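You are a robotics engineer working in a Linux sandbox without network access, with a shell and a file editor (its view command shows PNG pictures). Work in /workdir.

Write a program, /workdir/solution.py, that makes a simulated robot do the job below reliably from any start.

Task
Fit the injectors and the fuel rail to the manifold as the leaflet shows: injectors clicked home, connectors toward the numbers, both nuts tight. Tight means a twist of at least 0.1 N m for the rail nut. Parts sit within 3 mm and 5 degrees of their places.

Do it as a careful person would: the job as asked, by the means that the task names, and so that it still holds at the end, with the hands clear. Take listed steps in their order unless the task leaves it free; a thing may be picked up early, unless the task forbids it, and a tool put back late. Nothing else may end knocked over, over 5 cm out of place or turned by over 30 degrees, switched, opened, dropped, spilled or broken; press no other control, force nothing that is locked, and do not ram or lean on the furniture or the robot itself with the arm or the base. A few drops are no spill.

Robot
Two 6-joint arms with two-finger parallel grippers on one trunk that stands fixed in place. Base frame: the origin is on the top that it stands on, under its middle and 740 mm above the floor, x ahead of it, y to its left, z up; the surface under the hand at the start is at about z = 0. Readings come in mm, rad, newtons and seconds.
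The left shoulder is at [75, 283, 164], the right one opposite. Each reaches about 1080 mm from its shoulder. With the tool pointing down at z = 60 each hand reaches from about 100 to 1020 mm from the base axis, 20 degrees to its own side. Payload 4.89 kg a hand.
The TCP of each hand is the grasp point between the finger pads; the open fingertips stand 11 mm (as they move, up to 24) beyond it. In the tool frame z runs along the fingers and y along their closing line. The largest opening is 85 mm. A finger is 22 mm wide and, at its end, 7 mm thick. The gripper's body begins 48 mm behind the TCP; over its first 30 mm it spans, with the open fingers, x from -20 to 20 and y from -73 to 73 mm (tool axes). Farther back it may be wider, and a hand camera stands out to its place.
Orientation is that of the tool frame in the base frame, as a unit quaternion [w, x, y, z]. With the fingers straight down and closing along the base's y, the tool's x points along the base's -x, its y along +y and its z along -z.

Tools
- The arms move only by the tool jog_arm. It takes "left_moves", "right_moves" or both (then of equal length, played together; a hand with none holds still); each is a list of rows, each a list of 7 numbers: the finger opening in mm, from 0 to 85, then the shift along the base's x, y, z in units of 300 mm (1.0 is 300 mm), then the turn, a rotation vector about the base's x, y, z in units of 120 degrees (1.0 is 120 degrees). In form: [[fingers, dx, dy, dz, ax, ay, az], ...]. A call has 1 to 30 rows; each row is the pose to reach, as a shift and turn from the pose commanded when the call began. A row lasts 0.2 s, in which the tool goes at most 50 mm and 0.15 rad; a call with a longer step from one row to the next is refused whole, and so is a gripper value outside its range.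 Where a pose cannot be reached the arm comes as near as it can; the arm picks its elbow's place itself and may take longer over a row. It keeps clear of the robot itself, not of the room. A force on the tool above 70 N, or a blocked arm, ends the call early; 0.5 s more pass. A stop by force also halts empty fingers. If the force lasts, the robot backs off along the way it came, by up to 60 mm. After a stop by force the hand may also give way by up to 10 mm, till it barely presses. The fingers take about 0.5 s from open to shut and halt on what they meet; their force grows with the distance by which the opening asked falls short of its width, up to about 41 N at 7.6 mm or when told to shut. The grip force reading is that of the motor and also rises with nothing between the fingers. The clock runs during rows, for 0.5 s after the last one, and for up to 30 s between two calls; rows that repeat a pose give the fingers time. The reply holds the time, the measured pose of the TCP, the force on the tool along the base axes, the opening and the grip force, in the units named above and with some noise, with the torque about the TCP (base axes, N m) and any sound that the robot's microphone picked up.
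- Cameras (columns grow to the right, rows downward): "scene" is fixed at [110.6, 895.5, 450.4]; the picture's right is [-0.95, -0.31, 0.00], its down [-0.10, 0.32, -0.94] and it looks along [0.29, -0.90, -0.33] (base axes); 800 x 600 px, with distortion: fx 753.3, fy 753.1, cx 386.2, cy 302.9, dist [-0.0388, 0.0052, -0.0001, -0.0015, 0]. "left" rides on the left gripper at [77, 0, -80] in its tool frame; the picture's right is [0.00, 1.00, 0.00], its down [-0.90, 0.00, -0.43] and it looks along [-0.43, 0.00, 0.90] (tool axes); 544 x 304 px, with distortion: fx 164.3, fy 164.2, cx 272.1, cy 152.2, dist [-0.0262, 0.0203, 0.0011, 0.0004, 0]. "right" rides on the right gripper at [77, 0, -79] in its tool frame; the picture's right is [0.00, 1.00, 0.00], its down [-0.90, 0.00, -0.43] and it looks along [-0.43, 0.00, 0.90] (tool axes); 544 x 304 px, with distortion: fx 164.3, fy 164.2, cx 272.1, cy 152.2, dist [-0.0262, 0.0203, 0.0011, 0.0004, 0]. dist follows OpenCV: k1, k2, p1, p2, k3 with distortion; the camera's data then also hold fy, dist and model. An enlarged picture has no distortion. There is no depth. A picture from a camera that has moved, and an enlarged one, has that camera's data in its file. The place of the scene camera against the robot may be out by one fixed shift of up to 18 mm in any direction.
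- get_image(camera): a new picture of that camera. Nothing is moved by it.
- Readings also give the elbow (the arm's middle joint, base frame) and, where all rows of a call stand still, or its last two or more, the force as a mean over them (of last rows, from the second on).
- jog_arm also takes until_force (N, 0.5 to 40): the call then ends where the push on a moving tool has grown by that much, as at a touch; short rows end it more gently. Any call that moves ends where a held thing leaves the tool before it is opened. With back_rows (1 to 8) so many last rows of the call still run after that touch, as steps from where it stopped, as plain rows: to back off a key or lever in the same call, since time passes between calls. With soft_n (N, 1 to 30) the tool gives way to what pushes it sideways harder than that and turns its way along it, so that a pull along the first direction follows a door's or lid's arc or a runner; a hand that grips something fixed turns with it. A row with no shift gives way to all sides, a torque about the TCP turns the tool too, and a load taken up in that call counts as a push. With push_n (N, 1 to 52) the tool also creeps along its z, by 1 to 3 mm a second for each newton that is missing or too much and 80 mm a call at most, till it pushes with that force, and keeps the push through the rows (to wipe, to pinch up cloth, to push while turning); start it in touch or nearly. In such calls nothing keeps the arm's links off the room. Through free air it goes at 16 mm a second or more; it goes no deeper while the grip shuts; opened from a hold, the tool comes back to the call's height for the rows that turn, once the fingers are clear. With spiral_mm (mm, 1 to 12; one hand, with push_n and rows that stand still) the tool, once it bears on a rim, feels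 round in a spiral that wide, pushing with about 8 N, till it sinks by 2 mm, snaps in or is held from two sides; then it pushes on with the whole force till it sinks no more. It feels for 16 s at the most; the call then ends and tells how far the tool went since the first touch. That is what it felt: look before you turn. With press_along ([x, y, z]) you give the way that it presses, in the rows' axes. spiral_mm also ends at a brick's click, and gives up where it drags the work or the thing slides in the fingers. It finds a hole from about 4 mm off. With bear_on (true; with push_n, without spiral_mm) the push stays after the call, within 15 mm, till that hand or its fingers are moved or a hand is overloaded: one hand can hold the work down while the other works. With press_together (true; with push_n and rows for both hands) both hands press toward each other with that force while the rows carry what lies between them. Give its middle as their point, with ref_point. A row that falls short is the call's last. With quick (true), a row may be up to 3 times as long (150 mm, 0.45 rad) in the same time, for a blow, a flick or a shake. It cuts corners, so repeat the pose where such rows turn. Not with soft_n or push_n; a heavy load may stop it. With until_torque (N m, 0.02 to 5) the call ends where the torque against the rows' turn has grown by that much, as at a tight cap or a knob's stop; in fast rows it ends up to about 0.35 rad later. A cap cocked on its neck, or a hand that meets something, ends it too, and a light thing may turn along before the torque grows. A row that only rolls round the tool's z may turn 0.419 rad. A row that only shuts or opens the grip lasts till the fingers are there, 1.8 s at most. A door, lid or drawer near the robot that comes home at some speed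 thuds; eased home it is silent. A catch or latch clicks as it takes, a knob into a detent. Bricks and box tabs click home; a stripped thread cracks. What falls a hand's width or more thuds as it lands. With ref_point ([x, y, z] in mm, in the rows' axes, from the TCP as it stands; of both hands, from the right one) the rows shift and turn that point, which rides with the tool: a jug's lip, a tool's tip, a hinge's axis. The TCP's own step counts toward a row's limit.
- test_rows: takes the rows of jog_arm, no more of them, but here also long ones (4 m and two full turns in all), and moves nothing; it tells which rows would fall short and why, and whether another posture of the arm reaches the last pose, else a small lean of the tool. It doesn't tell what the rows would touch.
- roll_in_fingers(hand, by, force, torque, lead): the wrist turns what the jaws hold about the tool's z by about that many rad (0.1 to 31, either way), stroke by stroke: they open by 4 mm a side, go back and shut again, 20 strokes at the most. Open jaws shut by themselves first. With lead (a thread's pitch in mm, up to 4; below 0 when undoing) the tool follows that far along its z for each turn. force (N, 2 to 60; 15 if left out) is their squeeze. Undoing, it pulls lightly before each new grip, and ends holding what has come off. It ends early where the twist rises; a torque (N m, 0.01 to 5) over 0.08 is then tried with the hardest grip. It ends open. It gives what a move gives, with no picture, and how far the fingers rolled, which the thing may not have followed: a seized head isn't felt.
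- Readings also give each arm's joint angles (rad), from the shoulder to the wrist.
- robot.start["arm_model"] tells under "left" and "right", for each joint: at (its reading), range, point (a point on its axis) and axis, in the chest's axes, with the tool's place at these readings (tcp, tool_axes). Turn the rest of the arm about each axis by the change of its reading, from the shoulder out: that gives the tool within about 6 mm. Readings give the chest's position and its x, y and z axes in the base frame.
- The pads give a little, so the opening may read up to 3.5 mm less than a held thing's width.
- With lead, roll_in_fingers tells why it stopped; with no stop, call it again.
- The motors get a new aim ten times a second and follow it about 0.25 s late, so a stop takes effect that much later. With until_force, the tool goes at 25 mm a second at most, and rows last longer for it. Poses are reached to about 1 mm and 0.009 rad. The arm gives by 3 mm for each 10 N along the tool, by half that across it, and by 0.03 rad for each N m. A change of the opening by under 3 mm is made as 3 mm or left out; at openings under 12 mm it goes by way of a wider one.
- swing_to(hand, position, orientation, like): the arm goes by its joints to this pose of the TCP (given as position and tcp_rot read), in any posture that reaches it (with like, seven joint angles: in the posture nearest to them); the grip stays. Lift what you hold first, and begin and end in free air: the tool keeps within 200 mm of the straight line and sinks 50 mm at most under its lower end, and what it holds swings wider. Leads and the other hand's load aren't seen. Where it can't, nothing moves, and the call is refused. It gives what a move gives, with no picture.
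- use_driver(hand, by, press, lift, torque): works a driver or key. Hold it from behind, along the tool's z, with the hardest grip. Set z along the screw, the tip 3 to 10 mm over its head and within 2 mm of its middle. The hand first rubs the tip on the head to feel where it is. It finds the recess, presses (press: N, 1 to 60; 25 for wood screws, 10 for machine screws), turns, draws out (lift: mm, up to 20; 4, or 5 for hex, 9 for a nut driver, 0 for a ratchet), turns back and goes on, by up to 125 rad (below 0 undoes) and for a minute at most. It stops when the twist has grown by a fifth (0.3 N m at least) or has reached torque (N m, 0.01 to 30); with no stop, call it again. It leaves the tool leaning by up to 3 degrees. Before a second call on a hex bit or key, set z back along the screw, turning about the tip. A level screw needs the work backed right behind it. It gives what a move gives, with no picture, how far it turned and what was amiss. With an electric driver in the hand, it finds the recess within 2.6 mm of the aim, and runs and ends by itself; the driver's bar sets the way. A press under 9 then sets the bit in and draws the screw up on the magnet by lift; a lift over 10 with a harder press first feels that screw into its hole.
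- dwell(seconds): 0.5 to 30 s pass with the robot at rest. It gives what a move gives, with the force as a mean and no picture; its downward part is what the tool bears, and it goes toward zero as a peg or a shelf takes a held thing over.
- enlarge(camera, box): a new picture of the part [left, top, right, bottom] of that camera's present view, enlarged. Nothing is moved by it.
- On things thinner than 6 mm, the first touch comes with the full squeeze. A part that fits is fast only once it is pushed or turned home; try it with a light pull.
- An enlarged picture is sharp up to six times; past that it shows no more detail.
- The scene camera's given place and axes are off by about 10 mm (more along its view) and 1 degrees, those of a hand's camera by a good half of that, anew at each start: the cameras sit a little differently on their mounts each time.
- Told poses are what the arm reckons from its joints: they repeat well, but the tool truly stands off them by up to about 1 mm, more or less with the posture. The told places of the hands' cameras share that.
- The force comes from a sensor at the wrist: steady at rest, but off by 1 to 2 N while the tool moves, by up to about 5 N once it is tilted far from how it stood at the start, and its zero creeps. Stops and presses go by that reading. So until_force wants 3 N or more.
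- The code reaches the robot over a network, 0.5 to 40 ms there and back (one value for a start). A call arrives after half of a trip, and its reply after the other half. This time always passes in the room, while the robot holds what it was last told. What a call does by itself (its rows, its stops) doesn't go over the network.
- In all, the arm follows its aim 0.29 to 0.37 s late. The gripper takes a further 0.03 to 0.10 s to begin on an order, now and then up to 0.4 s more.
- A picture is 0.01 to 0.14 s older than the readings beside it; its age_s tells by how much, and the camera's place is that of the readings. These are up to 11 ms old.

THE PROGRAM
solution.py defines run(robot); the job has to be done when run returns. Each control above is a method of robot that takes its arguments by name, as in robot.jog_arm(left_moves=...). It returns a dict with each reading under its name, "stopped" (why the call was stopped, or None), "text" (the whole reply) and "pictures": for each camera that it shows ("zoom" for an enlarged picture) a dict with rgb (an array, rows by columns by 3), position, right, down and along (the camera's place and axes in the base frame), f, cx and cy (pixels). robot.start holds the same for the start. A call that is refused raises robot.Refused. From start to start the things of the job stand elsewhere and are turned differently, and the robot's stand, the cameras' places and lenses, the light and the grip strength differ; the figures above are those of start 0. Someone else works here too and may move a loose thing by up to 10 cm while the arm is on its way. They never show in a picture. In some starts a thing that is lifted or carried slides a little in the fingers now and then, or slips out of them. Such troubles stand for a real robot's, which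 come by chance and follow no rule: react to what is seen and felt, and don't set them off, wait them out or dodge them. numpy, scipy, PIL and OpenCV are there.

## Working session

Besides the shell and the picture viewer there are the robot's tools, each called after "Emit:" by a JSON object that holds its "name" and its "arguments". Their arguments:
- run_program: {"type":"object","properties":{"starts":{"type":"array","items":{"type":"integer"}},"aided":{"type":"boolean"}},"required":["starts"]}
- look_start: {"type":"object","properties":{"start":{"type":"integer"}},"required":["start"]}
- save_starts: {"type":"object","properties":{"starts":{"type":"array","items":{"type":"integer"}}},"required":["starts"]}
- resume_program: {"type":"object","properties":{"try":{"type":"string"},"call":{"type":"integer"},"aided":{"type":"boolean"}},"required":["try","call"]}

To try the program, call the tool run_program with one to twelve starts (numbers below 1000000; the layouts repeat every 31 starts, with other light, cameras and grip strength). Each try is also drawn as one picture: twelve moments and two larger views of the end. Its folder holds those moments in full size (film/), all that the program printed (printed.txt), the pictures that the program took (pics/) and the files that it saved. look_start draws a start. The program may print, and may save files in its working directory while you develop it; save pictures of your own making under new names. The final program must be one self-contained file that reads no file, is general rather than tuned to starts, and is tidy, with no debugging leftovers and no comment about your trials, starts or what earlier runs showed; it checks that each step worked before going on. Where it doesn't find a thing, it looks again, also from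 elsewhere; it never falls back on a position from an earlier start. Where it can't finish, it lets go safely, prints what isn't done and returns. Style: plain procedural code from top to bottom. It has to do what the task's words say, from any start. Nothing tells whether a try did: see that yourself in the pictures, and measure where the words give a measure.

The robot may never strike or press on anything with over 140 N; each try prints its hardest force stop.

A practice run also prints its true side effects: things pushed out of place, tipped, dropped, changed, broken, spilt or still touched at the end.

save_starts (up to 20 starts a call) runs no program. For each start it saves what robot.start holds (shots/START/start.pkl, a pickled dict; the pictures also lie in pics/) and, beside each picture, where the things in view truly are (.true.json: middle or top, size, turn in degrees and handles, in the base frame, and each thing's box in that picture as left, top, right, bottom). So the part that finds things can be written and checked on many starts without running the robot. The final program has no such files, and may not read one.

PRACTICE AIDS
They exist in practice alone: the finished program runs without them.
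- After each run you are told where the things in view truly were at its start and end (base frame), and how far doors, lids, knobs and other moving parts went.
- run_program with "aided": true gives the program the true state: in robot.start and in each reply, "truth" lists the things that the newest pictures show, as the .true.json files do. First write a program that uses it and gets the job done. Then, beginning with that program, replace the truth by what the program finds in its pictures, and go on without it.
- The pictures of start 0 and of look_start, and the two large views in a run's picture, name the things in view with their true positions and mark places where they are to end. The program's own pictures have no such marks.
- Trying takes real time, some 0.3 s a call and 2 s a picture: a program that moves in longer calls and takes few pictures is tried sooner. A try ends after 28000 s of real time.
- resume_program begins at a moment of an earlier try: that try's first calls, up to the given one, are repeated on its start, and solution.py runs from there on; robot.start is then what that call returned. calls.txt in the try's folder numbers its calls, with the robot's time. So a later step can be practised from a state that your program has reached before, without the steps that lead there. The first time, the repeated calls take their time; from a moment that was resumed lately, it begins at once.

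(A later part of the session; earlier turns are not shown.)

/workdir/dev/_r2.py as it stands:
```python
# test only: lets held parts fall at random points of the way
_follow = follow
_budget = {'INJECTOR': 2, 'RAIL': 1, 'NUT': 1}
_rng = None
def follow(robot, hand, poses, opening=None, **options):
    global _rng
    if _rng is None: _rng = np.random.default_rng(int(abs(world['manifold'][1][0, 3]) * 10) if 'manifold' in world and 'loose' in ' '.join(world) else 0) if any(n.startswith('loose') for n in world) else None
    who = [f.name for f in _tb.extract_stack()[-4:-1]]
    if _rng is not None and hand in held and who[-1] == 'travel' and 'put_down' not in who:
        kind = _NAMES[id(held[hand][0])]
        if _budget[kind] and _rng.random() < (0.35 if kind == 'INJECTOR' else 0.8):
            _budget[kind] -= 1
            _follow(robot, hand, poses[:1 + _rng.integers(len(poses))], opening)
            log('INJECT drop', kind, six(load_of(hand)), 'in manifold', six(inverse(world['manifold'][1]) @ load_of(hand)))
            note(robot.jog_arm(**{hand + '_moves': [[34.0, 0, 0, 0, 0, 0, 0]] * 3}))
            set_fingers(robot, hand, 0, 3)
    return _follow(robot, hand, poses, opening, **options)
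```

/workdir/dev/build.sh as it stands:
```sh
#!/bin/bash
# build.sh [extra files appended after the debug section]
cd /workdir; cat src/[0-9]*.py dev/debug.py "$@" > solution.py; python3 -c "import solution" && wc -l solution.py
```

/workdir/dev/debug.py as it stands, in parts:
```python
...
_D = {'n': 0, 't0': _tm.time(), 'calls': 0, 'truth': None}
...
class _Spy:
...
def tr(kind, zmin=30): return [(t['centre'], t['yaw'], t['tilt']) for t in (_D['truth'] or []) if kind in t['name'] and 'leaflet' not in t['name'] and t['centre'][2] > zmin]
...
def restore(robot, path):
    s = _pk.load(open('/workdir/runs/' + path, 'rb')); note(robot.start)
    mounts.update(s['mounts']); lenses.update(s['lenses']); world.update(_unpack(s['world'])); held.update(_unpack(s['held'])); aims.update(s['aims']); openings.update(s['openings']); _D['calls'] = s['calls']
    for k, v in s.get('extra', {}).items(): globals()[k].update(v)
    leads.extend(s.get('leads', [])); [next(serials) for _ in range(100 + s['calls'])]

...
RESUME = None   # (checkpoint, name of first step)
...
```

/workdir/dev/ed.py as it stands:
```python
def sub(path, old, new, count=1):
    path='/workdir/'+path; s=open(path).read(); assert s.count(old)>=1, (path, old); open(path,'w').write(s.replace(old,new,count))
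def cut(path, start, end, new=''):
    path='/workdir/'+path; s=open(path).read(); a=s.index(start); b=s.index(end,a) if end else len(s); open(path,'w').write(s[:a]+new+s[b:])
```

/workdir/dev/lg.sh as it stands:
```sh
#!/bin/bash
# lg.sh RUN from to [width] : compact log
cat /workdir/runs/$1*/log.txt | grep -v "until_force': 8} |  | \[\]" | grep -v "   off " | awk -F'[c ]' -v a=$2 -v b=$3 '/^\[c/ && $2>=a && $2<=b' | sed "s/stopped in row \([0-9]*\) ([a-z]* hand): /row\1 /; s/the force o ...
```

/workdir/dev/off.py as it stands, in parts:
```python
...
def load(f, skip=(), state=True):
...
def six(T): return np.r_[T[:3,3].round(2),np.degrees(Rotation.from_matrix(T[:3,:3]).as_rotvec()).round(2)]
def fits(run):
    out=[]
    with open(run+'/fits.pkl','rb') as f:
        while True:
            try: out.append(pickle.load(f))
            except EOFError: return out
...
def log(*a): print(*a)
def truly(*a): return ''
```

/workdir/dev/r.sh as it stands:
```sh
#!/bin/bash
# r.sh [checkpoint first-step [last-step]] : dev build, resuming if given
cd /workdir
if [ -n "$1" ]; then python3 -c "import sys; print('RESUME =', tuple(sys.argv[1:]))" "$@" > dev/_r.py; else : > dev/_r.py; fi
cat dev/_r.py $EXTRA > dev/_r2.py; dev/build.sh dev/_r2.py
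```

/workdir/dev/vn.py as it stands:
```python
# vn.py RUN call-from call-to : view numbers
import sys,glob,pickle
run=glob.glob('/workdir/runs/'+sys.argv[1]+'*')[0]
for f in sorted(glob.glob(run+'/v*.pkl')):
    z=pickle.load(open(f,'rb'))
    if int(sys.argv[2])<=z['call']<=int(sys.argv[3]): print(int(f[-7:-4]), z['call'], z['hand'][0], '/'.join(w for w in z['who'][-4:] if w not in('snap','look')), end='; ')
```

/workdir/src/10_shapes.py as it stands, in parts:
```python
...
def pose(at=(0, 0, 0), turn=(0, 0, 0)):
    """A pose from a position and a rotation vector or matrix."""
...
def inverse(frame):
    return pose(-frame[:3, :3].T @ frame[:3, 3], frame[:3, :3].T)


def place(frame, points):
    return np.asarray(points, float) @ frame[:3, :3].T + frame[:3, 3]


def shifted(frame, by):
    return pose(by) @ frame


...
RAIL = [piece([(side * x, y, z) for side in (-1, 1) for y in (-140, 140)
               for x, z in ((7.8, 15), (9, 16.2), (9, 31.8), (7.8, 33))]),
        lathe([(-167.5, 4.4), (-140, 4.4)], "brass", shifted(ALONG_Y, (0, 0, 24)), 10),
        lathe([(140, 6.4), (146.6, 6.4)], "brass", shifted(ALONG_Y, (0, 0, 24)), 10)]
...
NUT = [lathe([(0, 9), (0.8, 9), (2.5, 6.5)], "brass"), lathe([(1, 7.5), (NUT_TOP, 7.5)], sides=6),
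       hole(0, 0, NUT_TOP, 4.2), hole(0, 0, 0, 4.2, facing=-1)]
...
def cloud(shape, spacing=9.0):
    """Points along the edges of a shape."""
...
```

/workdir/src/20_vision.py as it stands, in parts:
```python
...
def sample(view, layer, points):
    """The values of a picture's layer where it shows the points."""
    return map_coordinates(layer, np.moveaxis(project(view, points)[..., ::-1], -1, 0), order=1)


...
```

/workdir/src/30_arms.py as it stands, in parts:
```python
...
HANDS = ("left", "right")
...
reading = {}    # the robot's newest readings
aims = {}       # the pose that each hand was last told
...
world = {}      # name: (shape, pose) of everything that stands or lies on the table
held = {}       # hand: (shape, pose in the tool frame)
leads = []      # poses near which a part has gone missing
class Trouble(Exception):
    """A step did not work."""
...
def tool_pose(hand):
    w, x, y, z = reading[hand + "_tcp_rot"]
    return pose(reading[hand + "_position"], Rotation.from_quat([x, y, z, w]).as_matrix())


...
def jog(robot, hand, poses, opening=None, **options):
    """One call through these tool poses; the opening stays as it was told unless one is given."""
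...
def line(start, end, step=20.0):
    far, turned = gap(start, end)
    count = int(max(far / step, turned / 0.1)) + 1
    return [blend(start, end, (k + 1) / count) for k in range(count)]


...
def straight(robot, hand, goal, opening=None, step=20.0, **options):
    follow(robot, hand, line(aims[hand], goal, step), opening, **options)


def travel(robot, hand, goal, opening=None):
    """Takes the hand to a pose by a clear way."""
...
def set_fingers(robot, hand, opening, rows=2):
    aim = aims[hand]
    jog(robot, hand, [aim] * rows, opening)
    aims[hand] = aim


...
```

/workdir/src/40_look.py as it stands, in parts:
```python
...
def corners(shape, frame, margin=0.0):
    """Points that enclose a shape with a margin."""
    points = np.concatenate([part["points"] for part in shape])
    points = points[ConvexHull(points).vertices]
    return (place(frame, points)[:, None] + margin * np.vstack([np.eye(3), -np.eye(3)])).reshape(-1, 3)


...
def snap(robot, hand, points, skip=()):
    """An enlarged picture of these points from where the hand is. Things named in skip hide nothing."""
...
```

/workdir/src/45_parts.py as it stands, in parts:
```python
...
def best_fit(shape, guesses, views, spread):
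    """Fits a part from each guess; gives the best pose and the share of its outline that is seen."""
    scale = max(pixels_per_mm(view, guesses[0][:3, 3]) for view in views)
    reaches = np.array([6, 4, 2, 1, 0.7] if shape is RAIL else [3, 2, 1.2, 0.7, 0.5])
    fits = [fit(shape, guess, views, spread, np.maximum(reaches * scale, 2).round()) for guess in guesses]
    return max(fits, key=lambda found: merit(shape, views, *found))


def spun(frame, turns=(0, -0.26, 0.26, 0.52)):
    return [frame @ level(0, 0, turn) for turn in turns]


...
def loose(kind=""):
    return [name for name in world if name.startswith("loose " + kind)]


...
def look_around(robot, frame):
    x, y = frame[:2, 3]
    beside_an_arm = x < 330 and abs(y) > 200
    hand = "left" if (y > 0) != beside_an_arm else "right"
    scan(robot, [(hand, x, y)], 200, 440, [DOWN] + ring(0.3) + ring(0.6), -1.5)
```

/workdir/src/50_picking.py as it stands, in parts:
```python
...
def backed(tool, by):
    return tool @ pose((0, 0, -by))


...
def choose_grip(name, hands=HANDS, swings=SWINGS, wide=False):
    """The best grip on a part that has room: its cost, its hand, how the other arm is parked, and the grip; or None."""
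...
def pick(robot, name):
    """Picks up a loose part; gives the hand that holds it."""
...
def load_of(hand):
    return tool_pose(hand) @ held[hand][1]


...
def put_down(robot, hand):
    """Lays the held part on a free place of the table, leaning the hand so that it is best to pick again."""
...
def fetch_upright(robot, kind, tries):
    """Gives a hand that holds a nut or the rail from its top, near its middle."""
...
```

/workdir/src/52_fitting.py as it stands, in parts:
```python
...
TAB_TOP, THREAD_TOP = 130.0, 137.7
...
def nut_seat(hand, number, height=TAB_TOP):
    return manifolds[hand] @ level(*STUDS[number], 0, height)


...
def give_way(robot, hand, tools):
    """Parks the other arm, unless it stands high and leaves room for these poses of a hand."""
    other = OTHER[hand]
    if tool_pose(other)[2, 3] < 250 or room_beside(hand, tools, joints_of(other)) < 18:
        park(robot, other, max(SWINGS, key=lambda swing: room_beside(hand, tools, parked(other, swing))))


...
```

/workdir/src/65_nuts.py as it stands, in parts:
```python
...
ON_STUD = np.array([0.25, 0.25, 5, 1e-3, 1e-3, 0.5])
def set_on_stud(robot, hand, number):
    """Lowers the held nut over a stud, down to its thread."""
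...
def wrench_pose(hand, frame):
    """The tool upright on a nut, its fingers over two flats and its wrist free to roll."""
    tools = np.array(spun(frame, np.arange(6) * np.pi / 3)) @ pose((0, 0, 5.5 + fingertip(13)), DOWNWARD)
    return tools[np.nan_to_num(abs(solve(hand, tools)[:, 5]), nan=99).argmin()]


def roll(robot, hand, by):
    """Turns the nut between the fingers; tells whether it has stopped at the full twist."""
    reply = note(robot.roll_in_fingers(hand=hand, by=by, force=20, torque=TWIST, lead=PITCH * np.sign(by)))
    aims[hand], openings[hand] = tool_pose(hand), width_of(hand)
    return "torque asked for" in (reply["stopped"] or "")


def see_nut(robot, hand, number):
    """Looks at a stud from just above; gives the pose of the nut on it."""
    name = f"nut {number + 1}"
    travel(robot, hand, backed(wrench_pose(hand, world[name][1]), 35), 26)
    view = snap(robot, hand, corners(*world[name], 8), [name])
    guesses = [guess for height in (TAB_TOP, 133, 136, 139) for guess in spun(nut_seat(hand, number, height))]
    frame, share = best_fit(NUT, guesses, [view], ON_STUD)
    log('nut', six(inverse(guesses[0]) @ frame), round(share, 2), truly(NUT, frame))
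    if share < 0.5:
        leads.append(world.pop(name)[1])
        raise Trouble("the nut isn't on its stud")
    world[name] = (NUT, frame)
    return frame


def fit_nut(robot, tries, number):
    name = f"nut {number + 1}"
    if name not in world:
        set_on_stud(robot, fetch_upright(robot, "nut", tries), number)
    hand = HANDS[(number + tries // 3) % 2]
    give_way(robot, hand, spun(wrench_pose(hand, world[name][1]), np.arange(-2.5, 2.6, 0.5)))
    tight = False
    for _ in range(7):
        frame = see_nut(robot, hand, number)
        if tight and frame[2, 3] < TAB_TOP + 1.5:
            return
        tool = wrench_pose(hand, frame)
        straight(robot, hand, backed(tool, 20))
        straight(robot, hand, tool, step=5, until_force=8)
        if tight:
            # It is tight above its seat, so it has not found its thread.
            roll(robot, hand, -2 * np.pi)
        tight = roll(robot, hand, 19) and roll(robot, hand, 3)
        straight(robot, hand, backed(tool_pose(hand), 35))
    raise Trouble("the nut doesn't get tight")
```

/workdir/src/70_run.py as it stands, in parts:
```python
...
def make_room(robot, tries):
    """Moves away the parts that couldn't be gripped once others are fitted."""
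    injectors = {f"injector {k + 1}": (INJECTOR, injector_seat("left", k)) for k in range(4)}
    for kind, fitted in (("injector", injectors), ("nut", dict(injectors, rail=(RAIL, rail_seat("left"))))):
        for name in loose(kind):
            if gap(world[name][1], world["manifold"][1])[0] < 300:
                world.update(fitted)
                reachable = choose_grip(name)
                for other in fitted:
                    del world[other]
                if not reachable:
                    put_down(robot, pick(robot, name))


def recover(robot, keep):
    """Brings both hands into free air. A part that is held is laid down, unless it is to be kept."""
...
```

```bash
cd /workdir && python3 - <<'EOF'
import sys; sys.path.insert(0,'dev')
from ed import *
f='src/65_nuts.py'
cut(f, 'def see_nut(', None, '''def see_nut(robot, hand, number):
    """Looks at a stud from just above, and enters the nut on it; tells whether there is one."""
    name = f"nut {number + 1}"
    _, expected = world.setdefault(name, (NUT, nut_seat(hand, number, THREAD_TOP)))
    try:
        travel(robot, hand, backed(wrench_pose(hand, expected), 35), 26)
        view = snap(robot, hand, corners(NUT, expected, 8), [name])
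    finally:
        del world[name]
    guesses = [guess for height in (TAB_TOP, 133, 136, 139) for guess in spun(nut_seat(hand, number, height))]
    frame, share = best_fit(NUT, guesses, [view], ON_STUD)
    brass = sample(view, view["maps"]["brass"][..., 0], place(frame, cloud(NUT, 3.0))).mean()
    log('nut', six(inverse(guesses[0]) @ frame), round(share, 2), round(brass, 2), truly(NUT, frame))
    if share > 0.5 and brass > 0.0:
        world[name] = (NUT, frame)
    return name in world


def fit_nut(robot, tries, number):
    name, hand = f"nut {number + 1}", HANDS[(number + tries // 3) % 2]
    rolled = spun(wrench_pose(hand, nut_seat(hand, number)), np.arange(-2.5, 2.6, 0.5))
    if tries and not held and name not in world:
        # A nut that has slipped out may have fallen onto its stud.
        give_way(robot, hand, rolled)
        see_nut(robot, hand, number)
    if name not in world:
        set_on_stud(robot, fetch_upright(robot, "nut", tries), number)
    give_way(robot, hand, rolled)
    tight = False
    for _ in range(7):
        if not see_nut(robot, hand, number):
            leads.append(nut_seat(hand, number))
            raise Trouble("the nut isn't on its stud")
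        frame = world[name][1]
        if tight and frame[2, 3] < TAB_TOP + 1.5:
            return
        tool = wrench_pose(hand, frame)
        straight(robot, hand, backed(tool, 20))
        straight(robot, hand, tool, step=5, until_force=8)
        if tight:
            # It is tight above its seat, so it has not found its thread.
            roll(robot, hand, -2 * np.pi)
        tight = roll(robot, hand, 19) and roll(robot, hand, 3)
        straight(robot, hand, backed(tool_pose(hand), 35))
    raise Trouble("the nut doesn't get tight")


''')
f='src/70_run.py'
sub(f, '''                world.update(fitted)
                reachable = choose_grip(name)
                for other in fitted:
                    del world[other]
                if not reachable:
''','''                now = choose_grip(name)
                world.update(fitted)
                later = choose_grip(name)
                for other in fitted:
                    del world[other]
                if now and (not later or later[0] > now[0] + 3):
''')
sub(f, "Moves away the parts that couldn't be gripped once", "Moves away the parts that would be hard to grip once")
EOF
cat > dev/t24.py <<'EOF'
# brass level on nuts seen on their studs
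exec(open('/workdir/dev/off.py').read())
for run in sys.argv[1:]:
    out=[]
    for f in sorted(glob.glob(f'runs/{run}/v*.pkl')):
        z=pickle.load(open(f,'rb'))
        if 'see_nut' in z['who']:
            v=load(f,['nut 1','nut 2'])
            fs=[x for x in FITS.setdefault(run,fits('runs/'+run)) if x[1]==[int(f[-7:-4])]] if 'FITS' in globals() or globals().update(FITS={}) is None else 0
            T,s=max(((x[3],x[4]) for x in fs),key=lambda x:x[1])
            out.append(f"{s:.2f}/{sample(v, v['maps']['brass'][..., 0], place(T, cloud(NUT, 3.0))).mean():.2f}/{sample(v, v['maps']['brass'][..., 0], place(shifted(T,T[:3,:3]@[0,0,0]+[-20,0,-8]), cloud(NUT, 3.0))).mean():.2f}")
    print(run,*out,flush=True)
EOF
python3 dev/t24.py $(cd runs; ls -d 023* 022*)
```

```text
022_start10
022_start3
022_start4
022_start5
022_start6
022_start7
022_start8
022_start9
023_start10 0.77/0.71/0.19 0.87/0.61/0.15 0.95/0.78/0.14 0.89/0.71/0.15 0.76/0.84/0.29 0.77/0.75/0.29 0.83/0.74/0.23 0.84/0.71/0.25 0.96/0.73/0.18 0.98/0.76/0.18 0.97/0.74/0.19
023_start11 0.74/0.79/0.25 0.81/0.70/0.24 0.78/0.76/0.22 0.87/0.74/0.26 0.81/0.84/0.39 0.82/0.80/0.40 0.77/0.74/0.26 0.86/0.73/0.29 0.85/0.81/0.31 0.85/0.81/0.32
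023_start12 0.74/0.76/0.20 0.75/0.71/0.17 0.66/0.71/0.17 0.75/0.68/0.21 0.94/0.86/0.30 0.87/0.81/0.30 0.91/0.79/0.29 0.95/0.76/0.30 0.82/0.78/0.22 0.84/0.78/0.22
023_start13 0.83/0.72/0.17 0.87/0.63/0.15 0.97/0.75/0.11 0.89/0.62/0.15 0.77/0.76/0.02 0.78/0.64/0.01 0.61/0.62/0.00 0.65/0.54/0.01 0.95/0.74/0.15 0.97/0.73/0.16
023_start14 0.84/0.81/0.28 0.82/0.76/0.24 0.75/0.80/0.23 0.90/0.77/0.28 0.91/0.82/0.28 0.82/0.84/0.26 0.82/0.82/0.25 0.92/0.79/0.25 0.86/0.76/0.25 0.85/0.82/0.28 0.88/0.82/0.28
023_start15 0.95/0.93/0.44 0.96/0.90/0.43 0.99/0.87/0.44 0.89/0.85/0.44 0.95/0.90/0.43 0.91/0.84/0.44 0.96/0.85/0.39 0.97/0.82/0.40 0.98/0.85/0.39 0.98/0.84/0.41
023_start16 0.84/0.77/0.27 0.88/0.74/0.22 0.96/0.75/0.21 0.90/0.77/0.28 0.85/0.84/0.26 0.83/0.74/0.26 0.86/0.73/0.22 0.89/0.72/0.25 0.88/0.81/0.25 0.90/0.81/0.25
023_start17 0.91/0.90/0.33 0.94/0.86/0.33 0.96/0.84/0.33 0.90/0.80/0.34 0.89/0.83/0.30 0.85/0.76/0.25 0.89/0.77/0.23 0.93/0.75/0.27 0.92/0.80/0.31 0.91/0.81/0.33
023_start18 0.87/0.80/0.21 0.85/0.75/0.18 0.83/0.78/0.17 0.93/0.73/0.23 0.88/0.78/0.14 0.88/0.70/0.14 0.83/0.70/0.11 0.88/0.65/0.11 0.97/0.80/0.23 0.97/0.81/0.22
023_start6 0.91/0.88/0.19 0.88/0.81/0.19 0.88/0.78/0.21 0.86/0.78/0.23 0.94/0.81/0.36 0.88/0.84/0.39 0.97/0.83/0.39 0.92/0.78/0.39 0.91/0.79/0.22 0.82/0.76/0.24
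023_start7 0.93/0.85/0.32 0.89/0.81/0.30 0.87/0.85/0.38 0.89/0.83/0.40 0.83/0.84/0.38 0.85/0.79/0.38 0.82/0.77/0.35 0.87/0.76/0.35 0.86/0.85/0.37 0.86/0.85/0.37
023_start9 0.87/0.89/0.29 0.85/0.84/0.29 0.95/0.81/0.29 0.81/0.78/0.29 0.83/0.81/0.09 0.80/0.70/0.09 0.88/0.71/0.15 0.93/0.63/0.18 0.82/0.81/0.26 0.84/0.81/0.27
```

```bash
cd /workdir && python3 - <<'EOF'
import sys; sys.path.insert(0,'dev')
from ed import *
f='src/65_nuts.py'
sub(f, '''    brass = sample(view, view["maps"]["brass"][..., 0], place(frame, cloud(NUT, 3.0))).mean()
    log('nut', six(inverse(guesses[0]) @ frame), round(share, 2), round(brass, 2), truly(NUT, frame))
    if share > 0.5 and brass > 0.0:
''','''    brass, beside = (sample(view, view["maps"]["brass"][..., 0], place(spot, cloud(NUT, 3.0))).mean()
                     for spot in (frame, guesses[0] @ pose((-22, 0, -7))))
    log('nut', six(inverse(guesses[0]) @ frame), round(share, 2), round(brass, 2), round(beside, 2), truly(NUT, frame))
    if share > 0.5 and brass > beside + 0.2:
''')
EOF
cat >> dev/debug.py <<'EOF'
_attempt = attempt
def attempt(robot, what, step, *arguments):
    if RESUME and RESUME[1] == what and not _D.get('resumed'):
        _D['resumed'] = True; first = step; step = lambda robot, tries, *a: (recover(robot, True), first(robot, tries + 1, *a))
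    return _attempt(robot, what, step, *arguments)
EOF
ls runs/025_start1/state* | tail -8; dev/r.sh 025_start1/state0412.pkl "the first nut"
```

```text
runs/025_start1/state0529.pkl
runs/025_start1/state0540.pkl
runs/025_start1/state0567.pkl
runs/025_start1/state0578.pkl
runs/025_start1/state0589.pkl
runs/025_start1/state0616.pkl
runs/025_start1/state0627.pkl
runs/025_start1/state0634.pkl
1975 solution.py
```

Emit:
{"name": "resume_program", "arguments": {"try": "025_start1", "call": 412, "aided": true}}

```text
start 1: the program ran to its end; ended at 1366 s after 94 calls; force stops 0; side effects: none; picture: runs/026_start1/film.png
truly, at the start (base frame, mm): fuel rail middle [404.0, -295.0, 17.0], turned 62.0 degrees; orange injector middle [224.0, 73.0, 9.0], turned -49.0 degrees; orange injector middle [318.0, -42.0, 17.0], turned -104.0 degrees; orange injector middle [317.0, 419.0, 9.0], turned 67.0 degrees; orange injector middle [179.0, 214.0, 9.0], turned 53.0 degrees; rail nut middle [200.0, -79.0, 7.0], turned -75.0 degrees; rail nut middle [248.0, -98.0, 7.0], turned -66.0 degrees; fuel rail leaflet middle [637.0, 123.0, 133.0], turned -98.0 degrees
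truly, at the end (base frame, mm): fuel rail middle [354.0, 19.0, 113.0], turned -90.0 degrees; orange injector middle [328.0, -84.0, 72.0], turned -90.0 degrees; orange injector middle [328.0, 144.0, 72.0], turned -91.0 degrees; orange injector middle [328.0, -8.0, 72.0], turned -90.0 degrees; rail nut middle [371.0, 106.0, 137.0], turned -75.0 degrees; rail nut middle [371.0, -46.0, 137.0], turned -171.0 degrees
Done.
```

```bash
cd /workdir && grep -E "\] nut |TROUBLE|last " runs/026_start1/log.txt | sed 's/  */ /g' | cut -c1-150; dev/r.sh 025_start18/state0293.pkl "the rail" "the rail"
```

```text
[c417 t918 r572] nut [-0.03 -0.03 7.41 0. -0.01 37.81] 0.87 0.71 0.13 T-me [-0.2 -0.8 0.6] yaw -52.0 tilt 0/0
[c419 t920 r575] nut [ -0.02 -0.07 7.73 -0. -0. -21.85] 0.78 0.79 0.14 T-me [-0.3 -0.8 0.3] yaw -52.0 tilt 0/0
[c426 t992 r629] nut [-0. -0.06 3.48 0. -0. -1.35] 0.77 0.73 0.14 T-me [-0.3 -0.8 0.5] yaw -32.0 tilt 0/0
[c433 t1066 r696] nut [-0.03 -0.05 -0.16 0. -0. -2.16] 0.66 0.7 0.13 T-me [-0.2 -0.8 0.2] yaw -32.0 tilt 0/0
[c440 t1096 r730] nut [-0.04 -0.08 -0.23 0. -0. 15.12] 0.88 0.68 0.16 T-me [-0.2 -0.8 0.2] yaw -75.0 tilt 0/0
[c467 t1153 r775] nut [-0.05 0.05 7.52 0. -0. -1.14] 0.81 0.79 0.13 T-me [ 0.1 -0.4 0.5] yaw -150.0 tilt 0/0
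[c474 t1224 r829] nut [-0.04 0. 3.73 -0. 0. -1.81] 0.81 0.77 0.13 T-me [ 0.1 -0.3 0.3] yaw -152.0 tilt 0/0
[c481 t1295 r890] nut [-0.05 0.03 -0.21 0. 0. 8.55] 0.85 0.71 0.13 T-me [ 0.1 -0.4 0.2] yaw -142.0 tilt 0/0
[c488 t1326 r925] nut [ -0.02 0.01 0.09 -0. -0. -21.23] 0.77 0.64 0.19 T-me [ 0.1 -0.3 -0.1] yaw -171.0 tilt 0/0
[c491 t1334 r930] nut [ 0.04 -0.04 0. 0. 0. 15.56] 0.9 0.77 0.2 T-me [-0.3 -0.8 -0. ] yaw -75.0 tilt 0/0
[c498 t1362 r963] nut [ 0.03 -0.06 -0.13 0. 0. 15.21] 0.88 0.78 0.19 T-me [-0.3 -0.8 0.1] yaw -75.0 tilt 0/0
[c500 t1365 r965] last injector 1 [ 0.07 -0.48 0.06 -0.11 -0.02 0.07] 0.81 T-me [-0.8 -1.4 -0.1] yaw -91.0 tilt 0/0
[c501 t1365 r965] last injector 4 [ 0.07 -0.28 -0.18 -0.03 0.11 -0.12] 0.93 T-me [-0.3 -0.6 0.2] yaw -90.0 tilt 0/0
[c502 t1365 r966] last injector 2 [ 0.05 0.07 -0.05 0.01 0.04 0.25] 0.8 T-me [-0.7 -0.8 0.1] yaw -88.0 tilt 0/0
[c503 t1365 r966] last injector 3 [ 0.13 -0.11 -0.09 0.12 0.03 -0.16] 0.9 T-me [-0.5 -1. 0.1] yaw -90.0 tilt 0/0
[c504 t1365 r967] last rail [-0.5 0.55 0.12 0.11 -0.05 -0.05] 0.83 T-me [ 0.1 -1.3 -0.1] yaw -90.0 tilt 0/0
[c505 t1365 r967] last nut 2 [-0.24 0.32 -0.16 -0.01 -0.06 0.01] 0.85 T-me [ 0.2 -0.7 0.1] yaw -171.0 tilt 0/0
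[c506 t1365 r967] last nut 1 [-0.08 0.04 -0.05 0.01 -0.04 -0.02] 0.77 T-me [-0.2 -0.8 0.2] yaw -75.0 tilt 0/0
1975 solution.py
```

Emit:
{"name": "resume_program", "arguments": {"try": "025_start18", "call": 293, "aided": true}}

```text
start 18: the program ran to its end; ended at 1207 s after 188 calls; force stops 0; side effects: none; picture: runs/027_start18/film.png
truly, at the start (base frame, mm): fuel rail middle [400.0, -325.0, 17.0], turned -129.0 degrees; orange injector middle [348.0, 547.0, 9.0], turned 99.0 degrees; orange injector middle [95.0, 267.0, 9.0], turned -157.0 degrees; orange injector middle [445.0, 385.0, 9.0], turned 122.0 degrees; orange injector middle [114.0, 110.0, 9.0], turned -43.0 degrees; rail nut middle [423.0, 115.0, 7.0], turned -134.0 degrees; rail nut middle [388.0, -98.0, 7.0], turned -162.0 degrees
truly, at the end (base frame, mm): fuel rail middle [305.0, 69.0, 113.0], turned -90.0 degrees; orange injector middle [278.0, 42.0, 72.0], turned -90.0 degrees; orange injector middle [278.0, 118.0, 72.0], turned -90.0 degrees; orange injector middle [278.0, -34.0, 72.0], turned -89.0 degrees; orange injector middle [278.0, 194.0, 72.0], turned -90.0 degrees; rail nut middle [423.0, 115.0, 7.0], turned -134.0 degrees; rail nut middle [388.0, -98.0, 7.0], turned -162.0 degrees
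the rail: the part has slipped out of the right hand
the rail: the rail had to be laid down to be gripped anew
the rail: the part has slipped out of the right hand
the rail: the part has slipped out of the right hand
the rail: the rail had to be laid down to be gripped anew
the rail: the part doesn't go in
Done.
```

```bash
cd /workdir; dev/lg.sh 027_start18 293 500 200 | grep -v "jog_arm.*| | \[\] " | head -70
```

```text
[c305 t662] confirm [ 498.97 -52.12 33.34 10.11 -179.7 -0.4 ] 0.88 0.87 [ 0.01 -0. -0.01 -0. -0.01 -0. ] T-me [ 0.7 -0.4 0.7] yaw -84.0 tilt 180/180
[c308 t672] confirm [ 499.62 -52. 33.09 10.18 -179.36 -0.53] 0.83 0.72 [-0.65 0.04 0.26 -0.1 0.34 -0.06] T-me [ 0.2 -0.5 0.9] yaw -84.0 tilt 180/180
[c308 t672] grip right -0.7 20.1 [ 0. -134.9 7.83 0.28 0.28 -90. ] 40
[c312 t677] jog_arm right {} | row5 the held thing left the tool; the commanded | [] [514.7, -186.1, 74.5] F [0.3, 0.4, 0.0] M [-0.05, 0.08, -0.01] op 0.0 34.5
[c312 t679] TROUBLE the rail the part has slipped out of the right hand
[c324 t733] confirm [ 500.94 -54.33 34.03 7.19 -178.81 -0.25] 0.75 0.71 [-0. -0.01 0.03 0.01 0.01 0. ] T-me [ 0.5 -0.7 -0.3] yaw -85.0 tilt 180/179
[c326 t737] confirm [ 501.13 -54.34 33.96 7.17 -178.74 -0.17] 0.77 0.83 [-0.19 -0.03 0.07 0.05 0.07 0.02] T-me [ 0.3 -0.7 -0.3] yaw -85.0 tilt 180/179
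[c326 t737] grip left -0.7 19.1 [ -0. -80.94 4.44 -11.12 11.12 89.5 ] 40
[c332 t751] jog_arm left {'until_force': 5} | row16 FORCE | [] [185.4, -141.2, 29.8] F [-0.8, 0.6, 5.0] M [-0.42, -0.98, -0.07] op 18.8 42.6
[c334 t758] TROUBLE the rail the rail had to be laid down to be gripped anew
[c358 t848] confirm [ 148.72 -60.66 33.28 -1.17 -179.37 -0.39] 0.71 0.74 [ 0.04 -0.03 0.06 -0.01 -0.03 0.01] T-me [ 0.6 -0.2 0.6] yaw -90.0 tilt 180/179
[c361 t858] confirm [ 149.09 -60.68 32.86 -1. -178.92 -0.4 ] 0.72 0.79 [-0.38 -0.02 0.42 -0. 0.45 -0.11] T-me [ 0.3 -0.1 0.8] yaw -90.0 tilt 180/179
[c361 t858] grip right -0.7 3.0 [ 0. 0.07 7.83 0.2 0.2 -90. ] 40
[c365 t864] jog_arm right {} | row5 the held thing left the tool; the commanded | [] [150.3, -60.7, 75.5] F [-0.2, -0.6, -0.5] M [0.1, -0.03, 0.0] op 0.0 34.1
[c365 t865] TROUBLE the rail the part has slipped out of the right hand
[c378 t922] confirm [ 157.2 -60.81 33.76 4.04 -179.27 -0.01] 0.73 0.8 [-0.01 0. -0.01 0. 0. -0. ] T-me [ 0.5 -0.8 0. ] yaw -87.0 tilt 180/179
[c381 t932] confirm [ 157.34 -60.97 33.6 4.07 -179.22 -0. ] 0.75 0.78 [-0.14 -0.16 0.16 0.01 0.05 -0.02] T-me [ 0.4 -0.7 0.2] yaw -87.0 tilt 180/179
[c381 t932] grip right -0.7 3.1 [ 0. 0. 7.83 0.01 0.01 -90. ] 40
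[c385 t938] jog_arm right {} | row5 the held thing left the tool; the commanded | [] [157.9, -61.1, 75.7] F [-0.1, 0.7, -0.4] M [-0.06, 0.0, -0.01] op 0.0 34.1
[c385 t939] TROUBLE the rail the part has slipped out of the right hand
[c398 t996] confirm [169.41 -60.41 11.9 2.44 -95.12 2.37] 0.79 0.75 [-0.01 -0. -0. 0. 0. 0. ] T-me [ 1.7 -0.2 0.7] yaw -87.0 tilt 96/95
[c402 t1010] confirm [169.64 -60.4 11.8 2.39 -95.12 2.39] 0.8 0.85 [-0.12 -0. -0.22 -0.01 0.01 0.05] T-me [ 1.4 -0.2 0.8] yaw -87.0 tilt 96/95
[c402 t1010] grip right -0.7 8.6 [ 20.17 -0.05 24. 69.22 -69.38 -69.38] 40
[c408 t1021] jog_arm right {'until_force': 5} | row16 FORCE | [] [197.1, -179.7, 37.2] F [0.8, 1.1, 1.2] M [-0.01, 0.0, 0.14] op 19.6 43.1
[c410 t1027] TROUBLE the rail the rail had to be laid down to be gripped anew
[c416 t1044] confirm [ 193.84 -178.41 0. 0. 0. -1.73] 0.88 0.9 [-0. -0. 0. 0. 0. 0.] T-me [ 1.5 -0.5 -0. ] yaw -92.0 tilt 0/0
[c420 t1055] confirm [ 194.19 -178.61 0. 0. 0. -1.69] 0.84 0.77 [ 0.36 -0.19 0. 0. 0. 0.04] T-me [ 1.1 -0.3 -0. ] yaw -92.0 tilt 0/0
[c420 t1055] grip right -0.7 0.5 [ -0. 0. 35.17 127.28 -127.28 0. ] 40
[c428 t1068] measured [ 0.01 -0.41 -1.24 0.13 0.02 0.05] 0.76 T-me [ 0.3 -0.5 1.3] yaw -90.0 tilt 0/0
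[c430 t1071] jog_arm right {'until_force': 6} | row10 FORCE | [] [285.2, 80.8, 137.6] F [0.1, -0.2, -1.3] M [0.06, 0.02, 0.02] op 18.8 42.5
[c430 t1074] touch [-0.1 0.33 5.18 0.13 0.02 -0.05]
[c431 t1075] eased {'soft_n': 2} [ 0.3 0.43 4.99 0.13 -0.3 -0.05]
[c432 t1077] eased {'soft_n': 2} [ 0.25 0.08 4.98 0.21 -0.22 -0.05]
[c433 t1077] jog_arm right {'push_n': 10, , 'spiral_mm': 4} | | ['the right tool went since the first touch: [-0.9, -0.9, -0.6]'] [284.5, 79.4, 137.0] F [-1.3, 13.4, 3.0] M [-0.05, 0.09, -0.2] op 18.8
[c433 t1094] eased {'spiral_mm': 4} [-0.13 -0.71 4.59 0.69 -1.03 0.28]
[c433 t1094] TROUBLE the rail the part doesn't go in
[c436 t1099] jog_arm right {'until_force': 5} | row15 FORCE | [] [150.1, -98.8, 41.2] F [0.1, -0.3, -1.8] M [0.08, 0.02, 0.03] op 18.8 42.4
[c462 t1168] confirm [148.81 -99.1 0. 0. -0. -0.13] 0.89 0.9 [ 0. -0. 0. 0. -0. 0.] T-me [ 1.2 -0.4 -0. ] yaw -90.0 tilt 0/0
[c465 t1177] confirm [149.04 -99.28 0. 0. -0. -0.13] 0.85 0.72 [ 0.23 -0.18 0. 0. -0. -0. ] T-me [ 1. -0.2 -0. ] yaw -90.0 tilt 0/0
[c465 t1177] grip right -0.7 0.5 [ -0. 0. 35.17 127.28 -127.28 0. ] 40
[c473 t1190] measured [ 0.02 -0.41 -1.87 0.12 0.04 0.1 ] 0.77 T-me [ 0.3 -0. 1.1] yaw -90.0 tilt 0/0
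[c475 t1193] jog_arm right {'until_force': 6} | row12 FORCE | [] [285.8, 80.5, 131.7] F [0.0, -0.7, -2.1] M [0.11, 0.04, 0.04] op 18.8 43.0
[c475 t1196] touch [ 0.72 0.03 -1.34 0.12 -0.28 -0.16]
[c476 t1198] pressed [ 0.52 0.03 -1.74 0.12 -0.44 -0. ]
[c480 t1201] seated [ 0.02 0.11 -1.05 0.4 0.04 0.07] 0.77 T-me [ 0.6 -0.6 1.1] yaw -90.0 tilt 1/0
```

View /workdir/runs/027_start18/film.png

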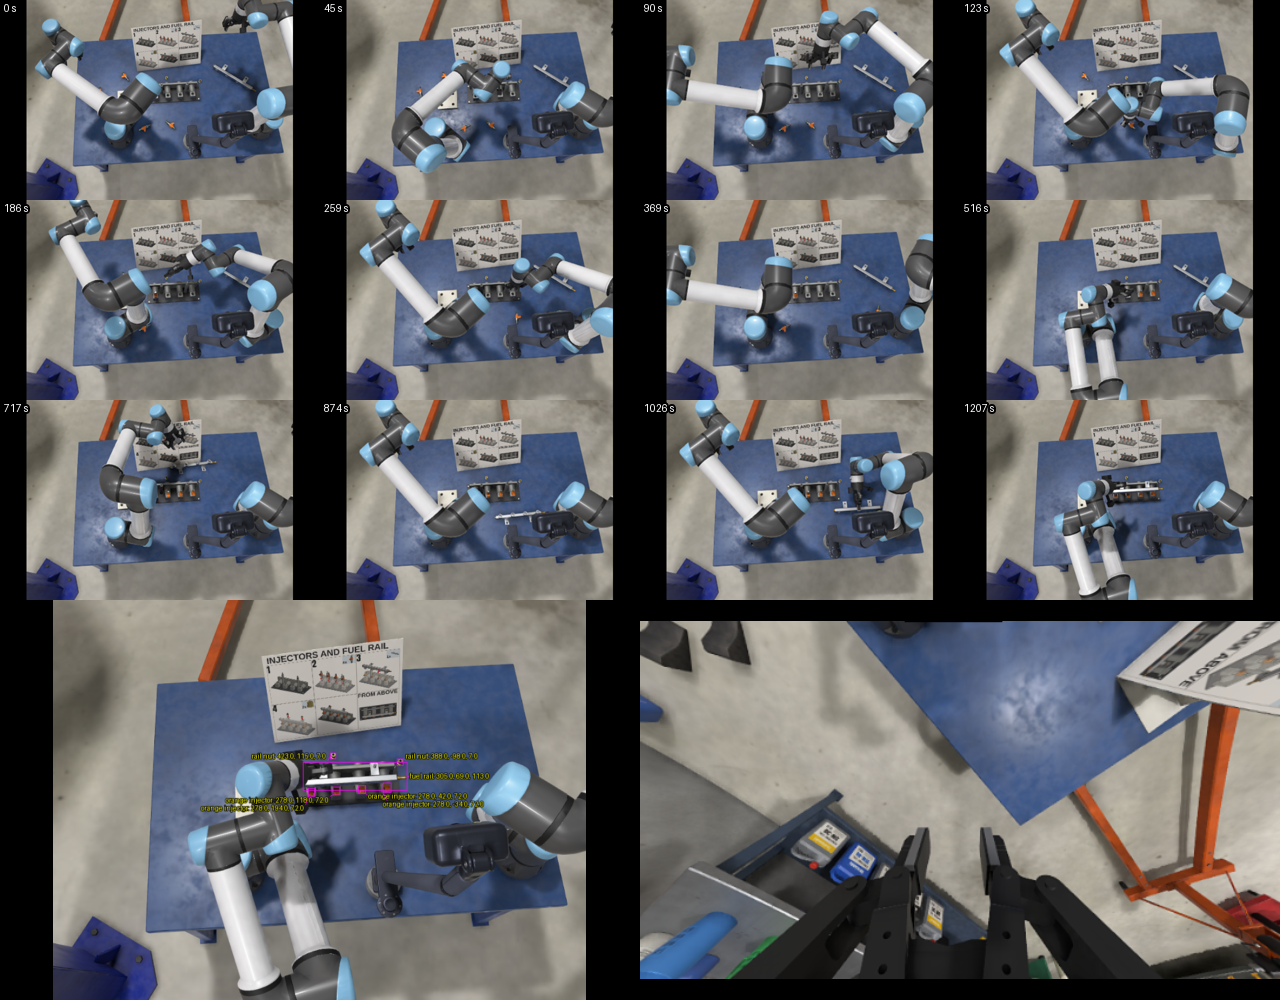

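```bash
cd /workdir && grep -h "left the tool" runs/0{1,2}[0-4]*/log.txt runs/01[5-9]*/log.txt runs/025*/log.txt 2>/dev/null | sed 's/stopped in row/row/; s/: the held thing left the tool[^|]*//; s/  */ /g' | cut -c1-150 | head -30; sed -n '362,366p' runs/027_start18/calls.txt | cut -c1-250; ls runs/027_start18 | head -20;  python3 dev/vn.py 027_start18 358 400
```

```text
[c80 t164 r150] jog_arm right {} | row 19 (right hand)| ['heard: thud'] [306.1, 57.7, 175.5] F [-2.3, -1.2, -2.2] M [0.25, 0.13, -0.36] op 0.0 39.0
[c108 t229 r207] jog_arm left {} | row 11 (left hand)| ['heard: thud'] [324.5, 143.1, 143.3] F [-0.4, 0.2, 0.2] M [-0.03, -0.1, 0.02] op 0.0 40.5
[c299 t597 r575] jog_arm right {} | row 12 (right hand)| ['heard: thud'] [419.3, -146.9, 204.0] F [0.8, -0.4, 0.9] M [0.06, 0.09, -0.01] op 0.0 40.6
[c100 t196 r196] jog_arm left {} | row 5 (left hand)| [] [207.9, 104.7, 73.4] F [-0.7, 0.0, 0.1] M [0.01, -0.09, -0.01] op 0.0 37.3
[c192 t354 r354] jog_arm left {} | row 6 (left hand)| [] [312.1, -49.4, 198.8] F [-1.8, 1.1, 0.2] M [-0.12, -0.23, 0.0] op 0.0 37.1
[c184 t341 r357] jog_arm right {} | row 18 (right hand)| ['heard: thud'] [333.1, -74.7, 147.0] F [-0.4, 0.8, -0.5] M [-0.1, -0.06, 0.01] op 0.0 30.7
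[c236 t432 r441] jog_arm right {} | row 5 (right hand)| [] [388.4, -322.3, 84.8] F [0.3, 1.2, -0.5] M [-0.17, 0.05, 0.02] op 0.0 26.9
[c151 t300 r335] jog_arm left {} | row 5 (left hand)| [] [355.6, 585.5, 76.9] F [-0.2, -0.8, -0.6] M [0.11, -0.06, 0.01] op 0.0 34.6
[c167 t328 r361] jog_arm left {} | row 6 (left hand)| [] [403.1, 415.1, 154.8] F [-0.1, -0.1, -0.8] M [-0.02, 0.01, 0.01] op 0.0 39.1
[c187 t397 r498] jog_arm right {} | row 19 (right hand)| ['heard: thud'] [244.5, 86.6, 287.0] F [0.9, -5.3, 2.0] M [-0.09, -0.3, -0.78] op 0.0 27.5
[c158 t280 r259] jog_arm right {} | row 7 (right hand)| [] [231.2, 122.4, 103.9] F [-0.5, 0.6, -0.8] M [-0.11, -0.05, 0.04] op 0.0 40.3
[c64 t152 r181] jog_arm left {} | row 5 (left hand)| [] [288.1, -26.9, 86.0] F [0.4, 0.1, -0.3] M [-0.03, 0.04, 0.0] op 0.0 36.8
[c65 t139 r153] jog_arm right {} | row 17 (right hand)| [] [220.2, -82.2, 117.7] F [-3.2, -4.2, -1.4] M [0.17, 0.0, -0.5] op 0.0 31.0
362 859.2 s jog_arm
363 862.1 s jog_arm
364 863.6 s jog_arm
365 865.4 s jog_arm
366 866.6 s jog_arm
calls.txt
film
film.png
fits.pkl
log.txt
pics
printed.txt
solution.py
state0312.pkl
state0334.pkl
state0365.pkl
state0385.pkl
state0410.pkl
state0433.pkl
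state0480.pkl
state0481.pkl
v001.pkl
v002.pkl
v003.pkl
v004.pkl
20 358 l pick/inspect; 21 361 r fetch_upright/fetch/pick; 22 370 l fetch/find_leaflet; 23 373 r look_around/scan; 24 376 l pick/inspect; 25 378 l pick/inspect; 26 381 r fetch_upright/fetch/pick; 27 390 l fetch/find_leaflet; 28 393 r look_around/scan; 29 396 l pick/inspect; 30 398 l pick/inspect; 
```

```bash
cd /workdir && cat > dev/x7.py <<'EOF'
def run(robot):
    robot = _Spy(robot); restore(robot, '027_start18/state0365.pkl')
    recover(robot, True); look_around(robot, leads.pop())
    name = loose('rail')[0]
    global straight
    old = straight
    def slow(robot, hand, goal, opening=None, step=20.0, **o):
        if step != 10: return old(robot, hand, goal, opening, step, **o)
        log('closed', reading[hand + '_opening'], reading[hand + '_grip_force'], reading[hand + '_ft_force'], reading[hand + '_moment'], tr('fuel rail', 0))
        for p in line(aims[hand], goal, 8):
            jog(robot, hand, [p, p, p]); snap(robot, hand, corners(RAIL, load_of(hand)))
            log('lift', reading[hand + '_position'], reading[hand + '_opening'], reading[hand + '_grip_force'], reading[hand + '_ft_force'], reading[hand + '_moment'], tr('fuel rail', 0))
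    straight = slow
    hand = pick(robot, name)
    straight = old
    old_let = let_go
    def spy_let(robot, hand, name, rise=50):
        snap(robot, hand, corners(RAIL, load_of(hand))); log('before', six(load_of(hand)), tr('fuel rail', 0))
        T = load_of(hand); world[name] = (RAIL, T); del held[hand]
        set_fingers(robot, hand, 34); snap(robot, hand, corners(RAIL, T)); log('open', tr('fuel rail', 0))
        for p in line(aims[hand], backed(aims[hand], 50), 13):
            jog(robot, hand, [p, p]); snap(robot, hand, corners(RAIL, T)); log('back', tr('fuel rail', 0))
    globals()['let_go'] = spy_let
    put_down(robot, hand)
EOF
dev/build.sh dev/x7.py
```

```text
1998 solution.py
```

Emit:
{"name": "resume_program", "arguments": {"try": "027_start18", "call": 365, "aided": true}}

```text
start 18: the program ran to its end; ended at 955 s after 45 calls; force stops 0; side effects: none; picture: runs/028_start18/film.png
truly, at the start (base frame, mm): fuel rail middle [400.0, -325.0, 17.0], turned -129.0 degrees; orange injector middle [348.0, 547.0, 9.0], turned 99.0 degrees; orange injector middle [95.0, 267.0, 9.0], turned -157.0 degrees; orange injector middle [445.0, 385.0, 9.0], turned 122.0 degrees; orange injector middle [114.0, 110.0, 9.0], turned -43.0 degrees; rail nut middle [423.0, 115.0, 7.0], turned -134.0 degrees; rail nut middle [388.0, -98.0, 7.0], turned -162.0 degrees
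truly, at the end (base frame, mm): fuel rail middle [138.0, -191.0, 17.0], turned -90.0 degrees; orange injector middle [278.0, 42.0, 72.0], turned -90.0 degrees; orange injector middle [278.0, 118.0, 72.0], turned -90.0 degrees; orange injector middle [278.0, -34.0, 72.0], turned -89.0 degrees; rail nut middle [423.0, 115.0, 7.0], turned -134.0 degrees; rail nut middle [388.0, -98.0, 7.0], turned -162.0 degrees
```

```bash
cd /workdir && dev/lg.sh 028_start18 360 500 200 | cut -c1-180; python3 dev/vn.py 028_start18 360 500;
```

```text
[c367 t867] jog_arm right {'until_force': 25} | | [] [150.9, -59.0, 134.1] F [0.1, 0.0, 0.3] M [0.02, 0.02, -0.01] op 26.0 0.1
[c376 t914] confirm [ 138.61 -59.83 33.3 6.75 -179.16 -0.38] 0.72 0.74 [ 0. -0. 0. -0. -0. -0.] T-me [ 0.8 -0.3 0.5] yaw -85.0 tilt 180/179
[c380 t927] confirm [ 139.01 -59.85 33.05 6.96 -178.7 -0.26] 0.72 0.81 [-0.39 -0.05 0.25 0.06 0.45 -0.14] T-me [ 0.5 -0.2 0.6] yaw -85.0 tilt 180/179
[c380 t927] grip right -0.7 3.1 [ 0. 0.06 7.83 0.17 0.17 -90. ] 40
[c383 t933] closed 18.8 43.3 [-0.1, -0.3, 0.4] [0.15, -0.04, 0.03] [([121.0, -72.0, 17.0], -85.0, 179)]
[c385 t934] lift [138.9, -60.0, 32.1] 18.8 43.1 [0.0, -0.5, -2.3] [0.1, 0.02, 0.0] [([120.0, -73.0, 24.0], -85.0, 179)]
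[c387 t936] lift [139.1, -59.9, 39.1] 18.8 42.5 [0.3, -0.5, -2.4] [0.11, 0.06, -0.02] [([120.0, -72.0, 32.0], -85.0, 179)]
[c389 t937] lift [139.1, -60.1, 47.0] 18.8 42.7 [-0.6, 0.1, -1.9] [0.0, -0.08, -0.01] [([120.0, -72.0, 39.0], -85.0, 179)]
[c391 t938] lift [139.1, -59.1, 53.2] 18.8 42.3 [-0.3, -0.6, -1.9] [0.11, -0.03, -0.01] [([120.0, -72.0, 46.0], -85.0, 180)]
[c393 t940] lift [139.8, -59.4, 61.2] 18.8 42.5 [-0.4, 0.6, -2.5] [-0.06, -0.04, 0.0] [([121.0, -72.0, 53.0], -85.0, 180)]
[c395 t941] lift [139.7, -59.6, 67.8] 18.8 42.6 [0.3, -0.4, -2.9] [0.08, 0.04, -0.01] [([121.0, -72.0, 60.0], -85.0, 180)]
[c397 t942] lift [139.7, -59.6, 75.3] 18.8 42.9 [0.2, 0.0, -1.8] [0.01, 0.03, -0.01] [([121.0, -72.0, 68.0], -85.0, 180)]
[c399 t945] jog_arm right {'until_force': 5} | row16 FORCE | [] [184.0, -179.2, 27.5] F [0.4, 1.1, 0.4] M [-0.01, -0.2, 0.14] op 18.8 42.7
[c400 t949] before [ 190.95 -179.27 31.11 0.16 -117.47 -0.22] [([168.0, -190.0, 41.0], -90.0, 118)]
[c402 t951] open [([169.0, -190.0, 40.0], -90.0, 114)]
[c404 t952] back [([138.0, -191.0, 17.0], -90.0, 180)]
[c406 t953] back [([138.0, -191.0, 17.0], -90.0, 180)]
[c408 t954] back [([138.0, -191.0, 17.0], -90.0, 180)]
[c410 t955] back [([138.0, -191.0, 17.0], -90.0, 180)]
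1 370 r look_around/scan; 2 374 l pick/inspect; 3 376 l pick/inspect; 4 380 r <module>/run/pick; 5 385 r run/pick/slow; 6 387 r run/pick/slow; 7 389 r run/pick/slow; 8 391 r run/pick/slow; 9 393 r run/pick/slow; 10 395 r run/pick/slow; 11 397 r run/pick/slow; 12 400 r run/put_down/spy_let; 13 402 r run/put_down/spy_let; 14 404 r run/put_down/spy_let; 15 406 r run/put_down/spy_let; 16 408 r run/put_down/spy_let; 17 410 r run/put_down/spy_let; 
```

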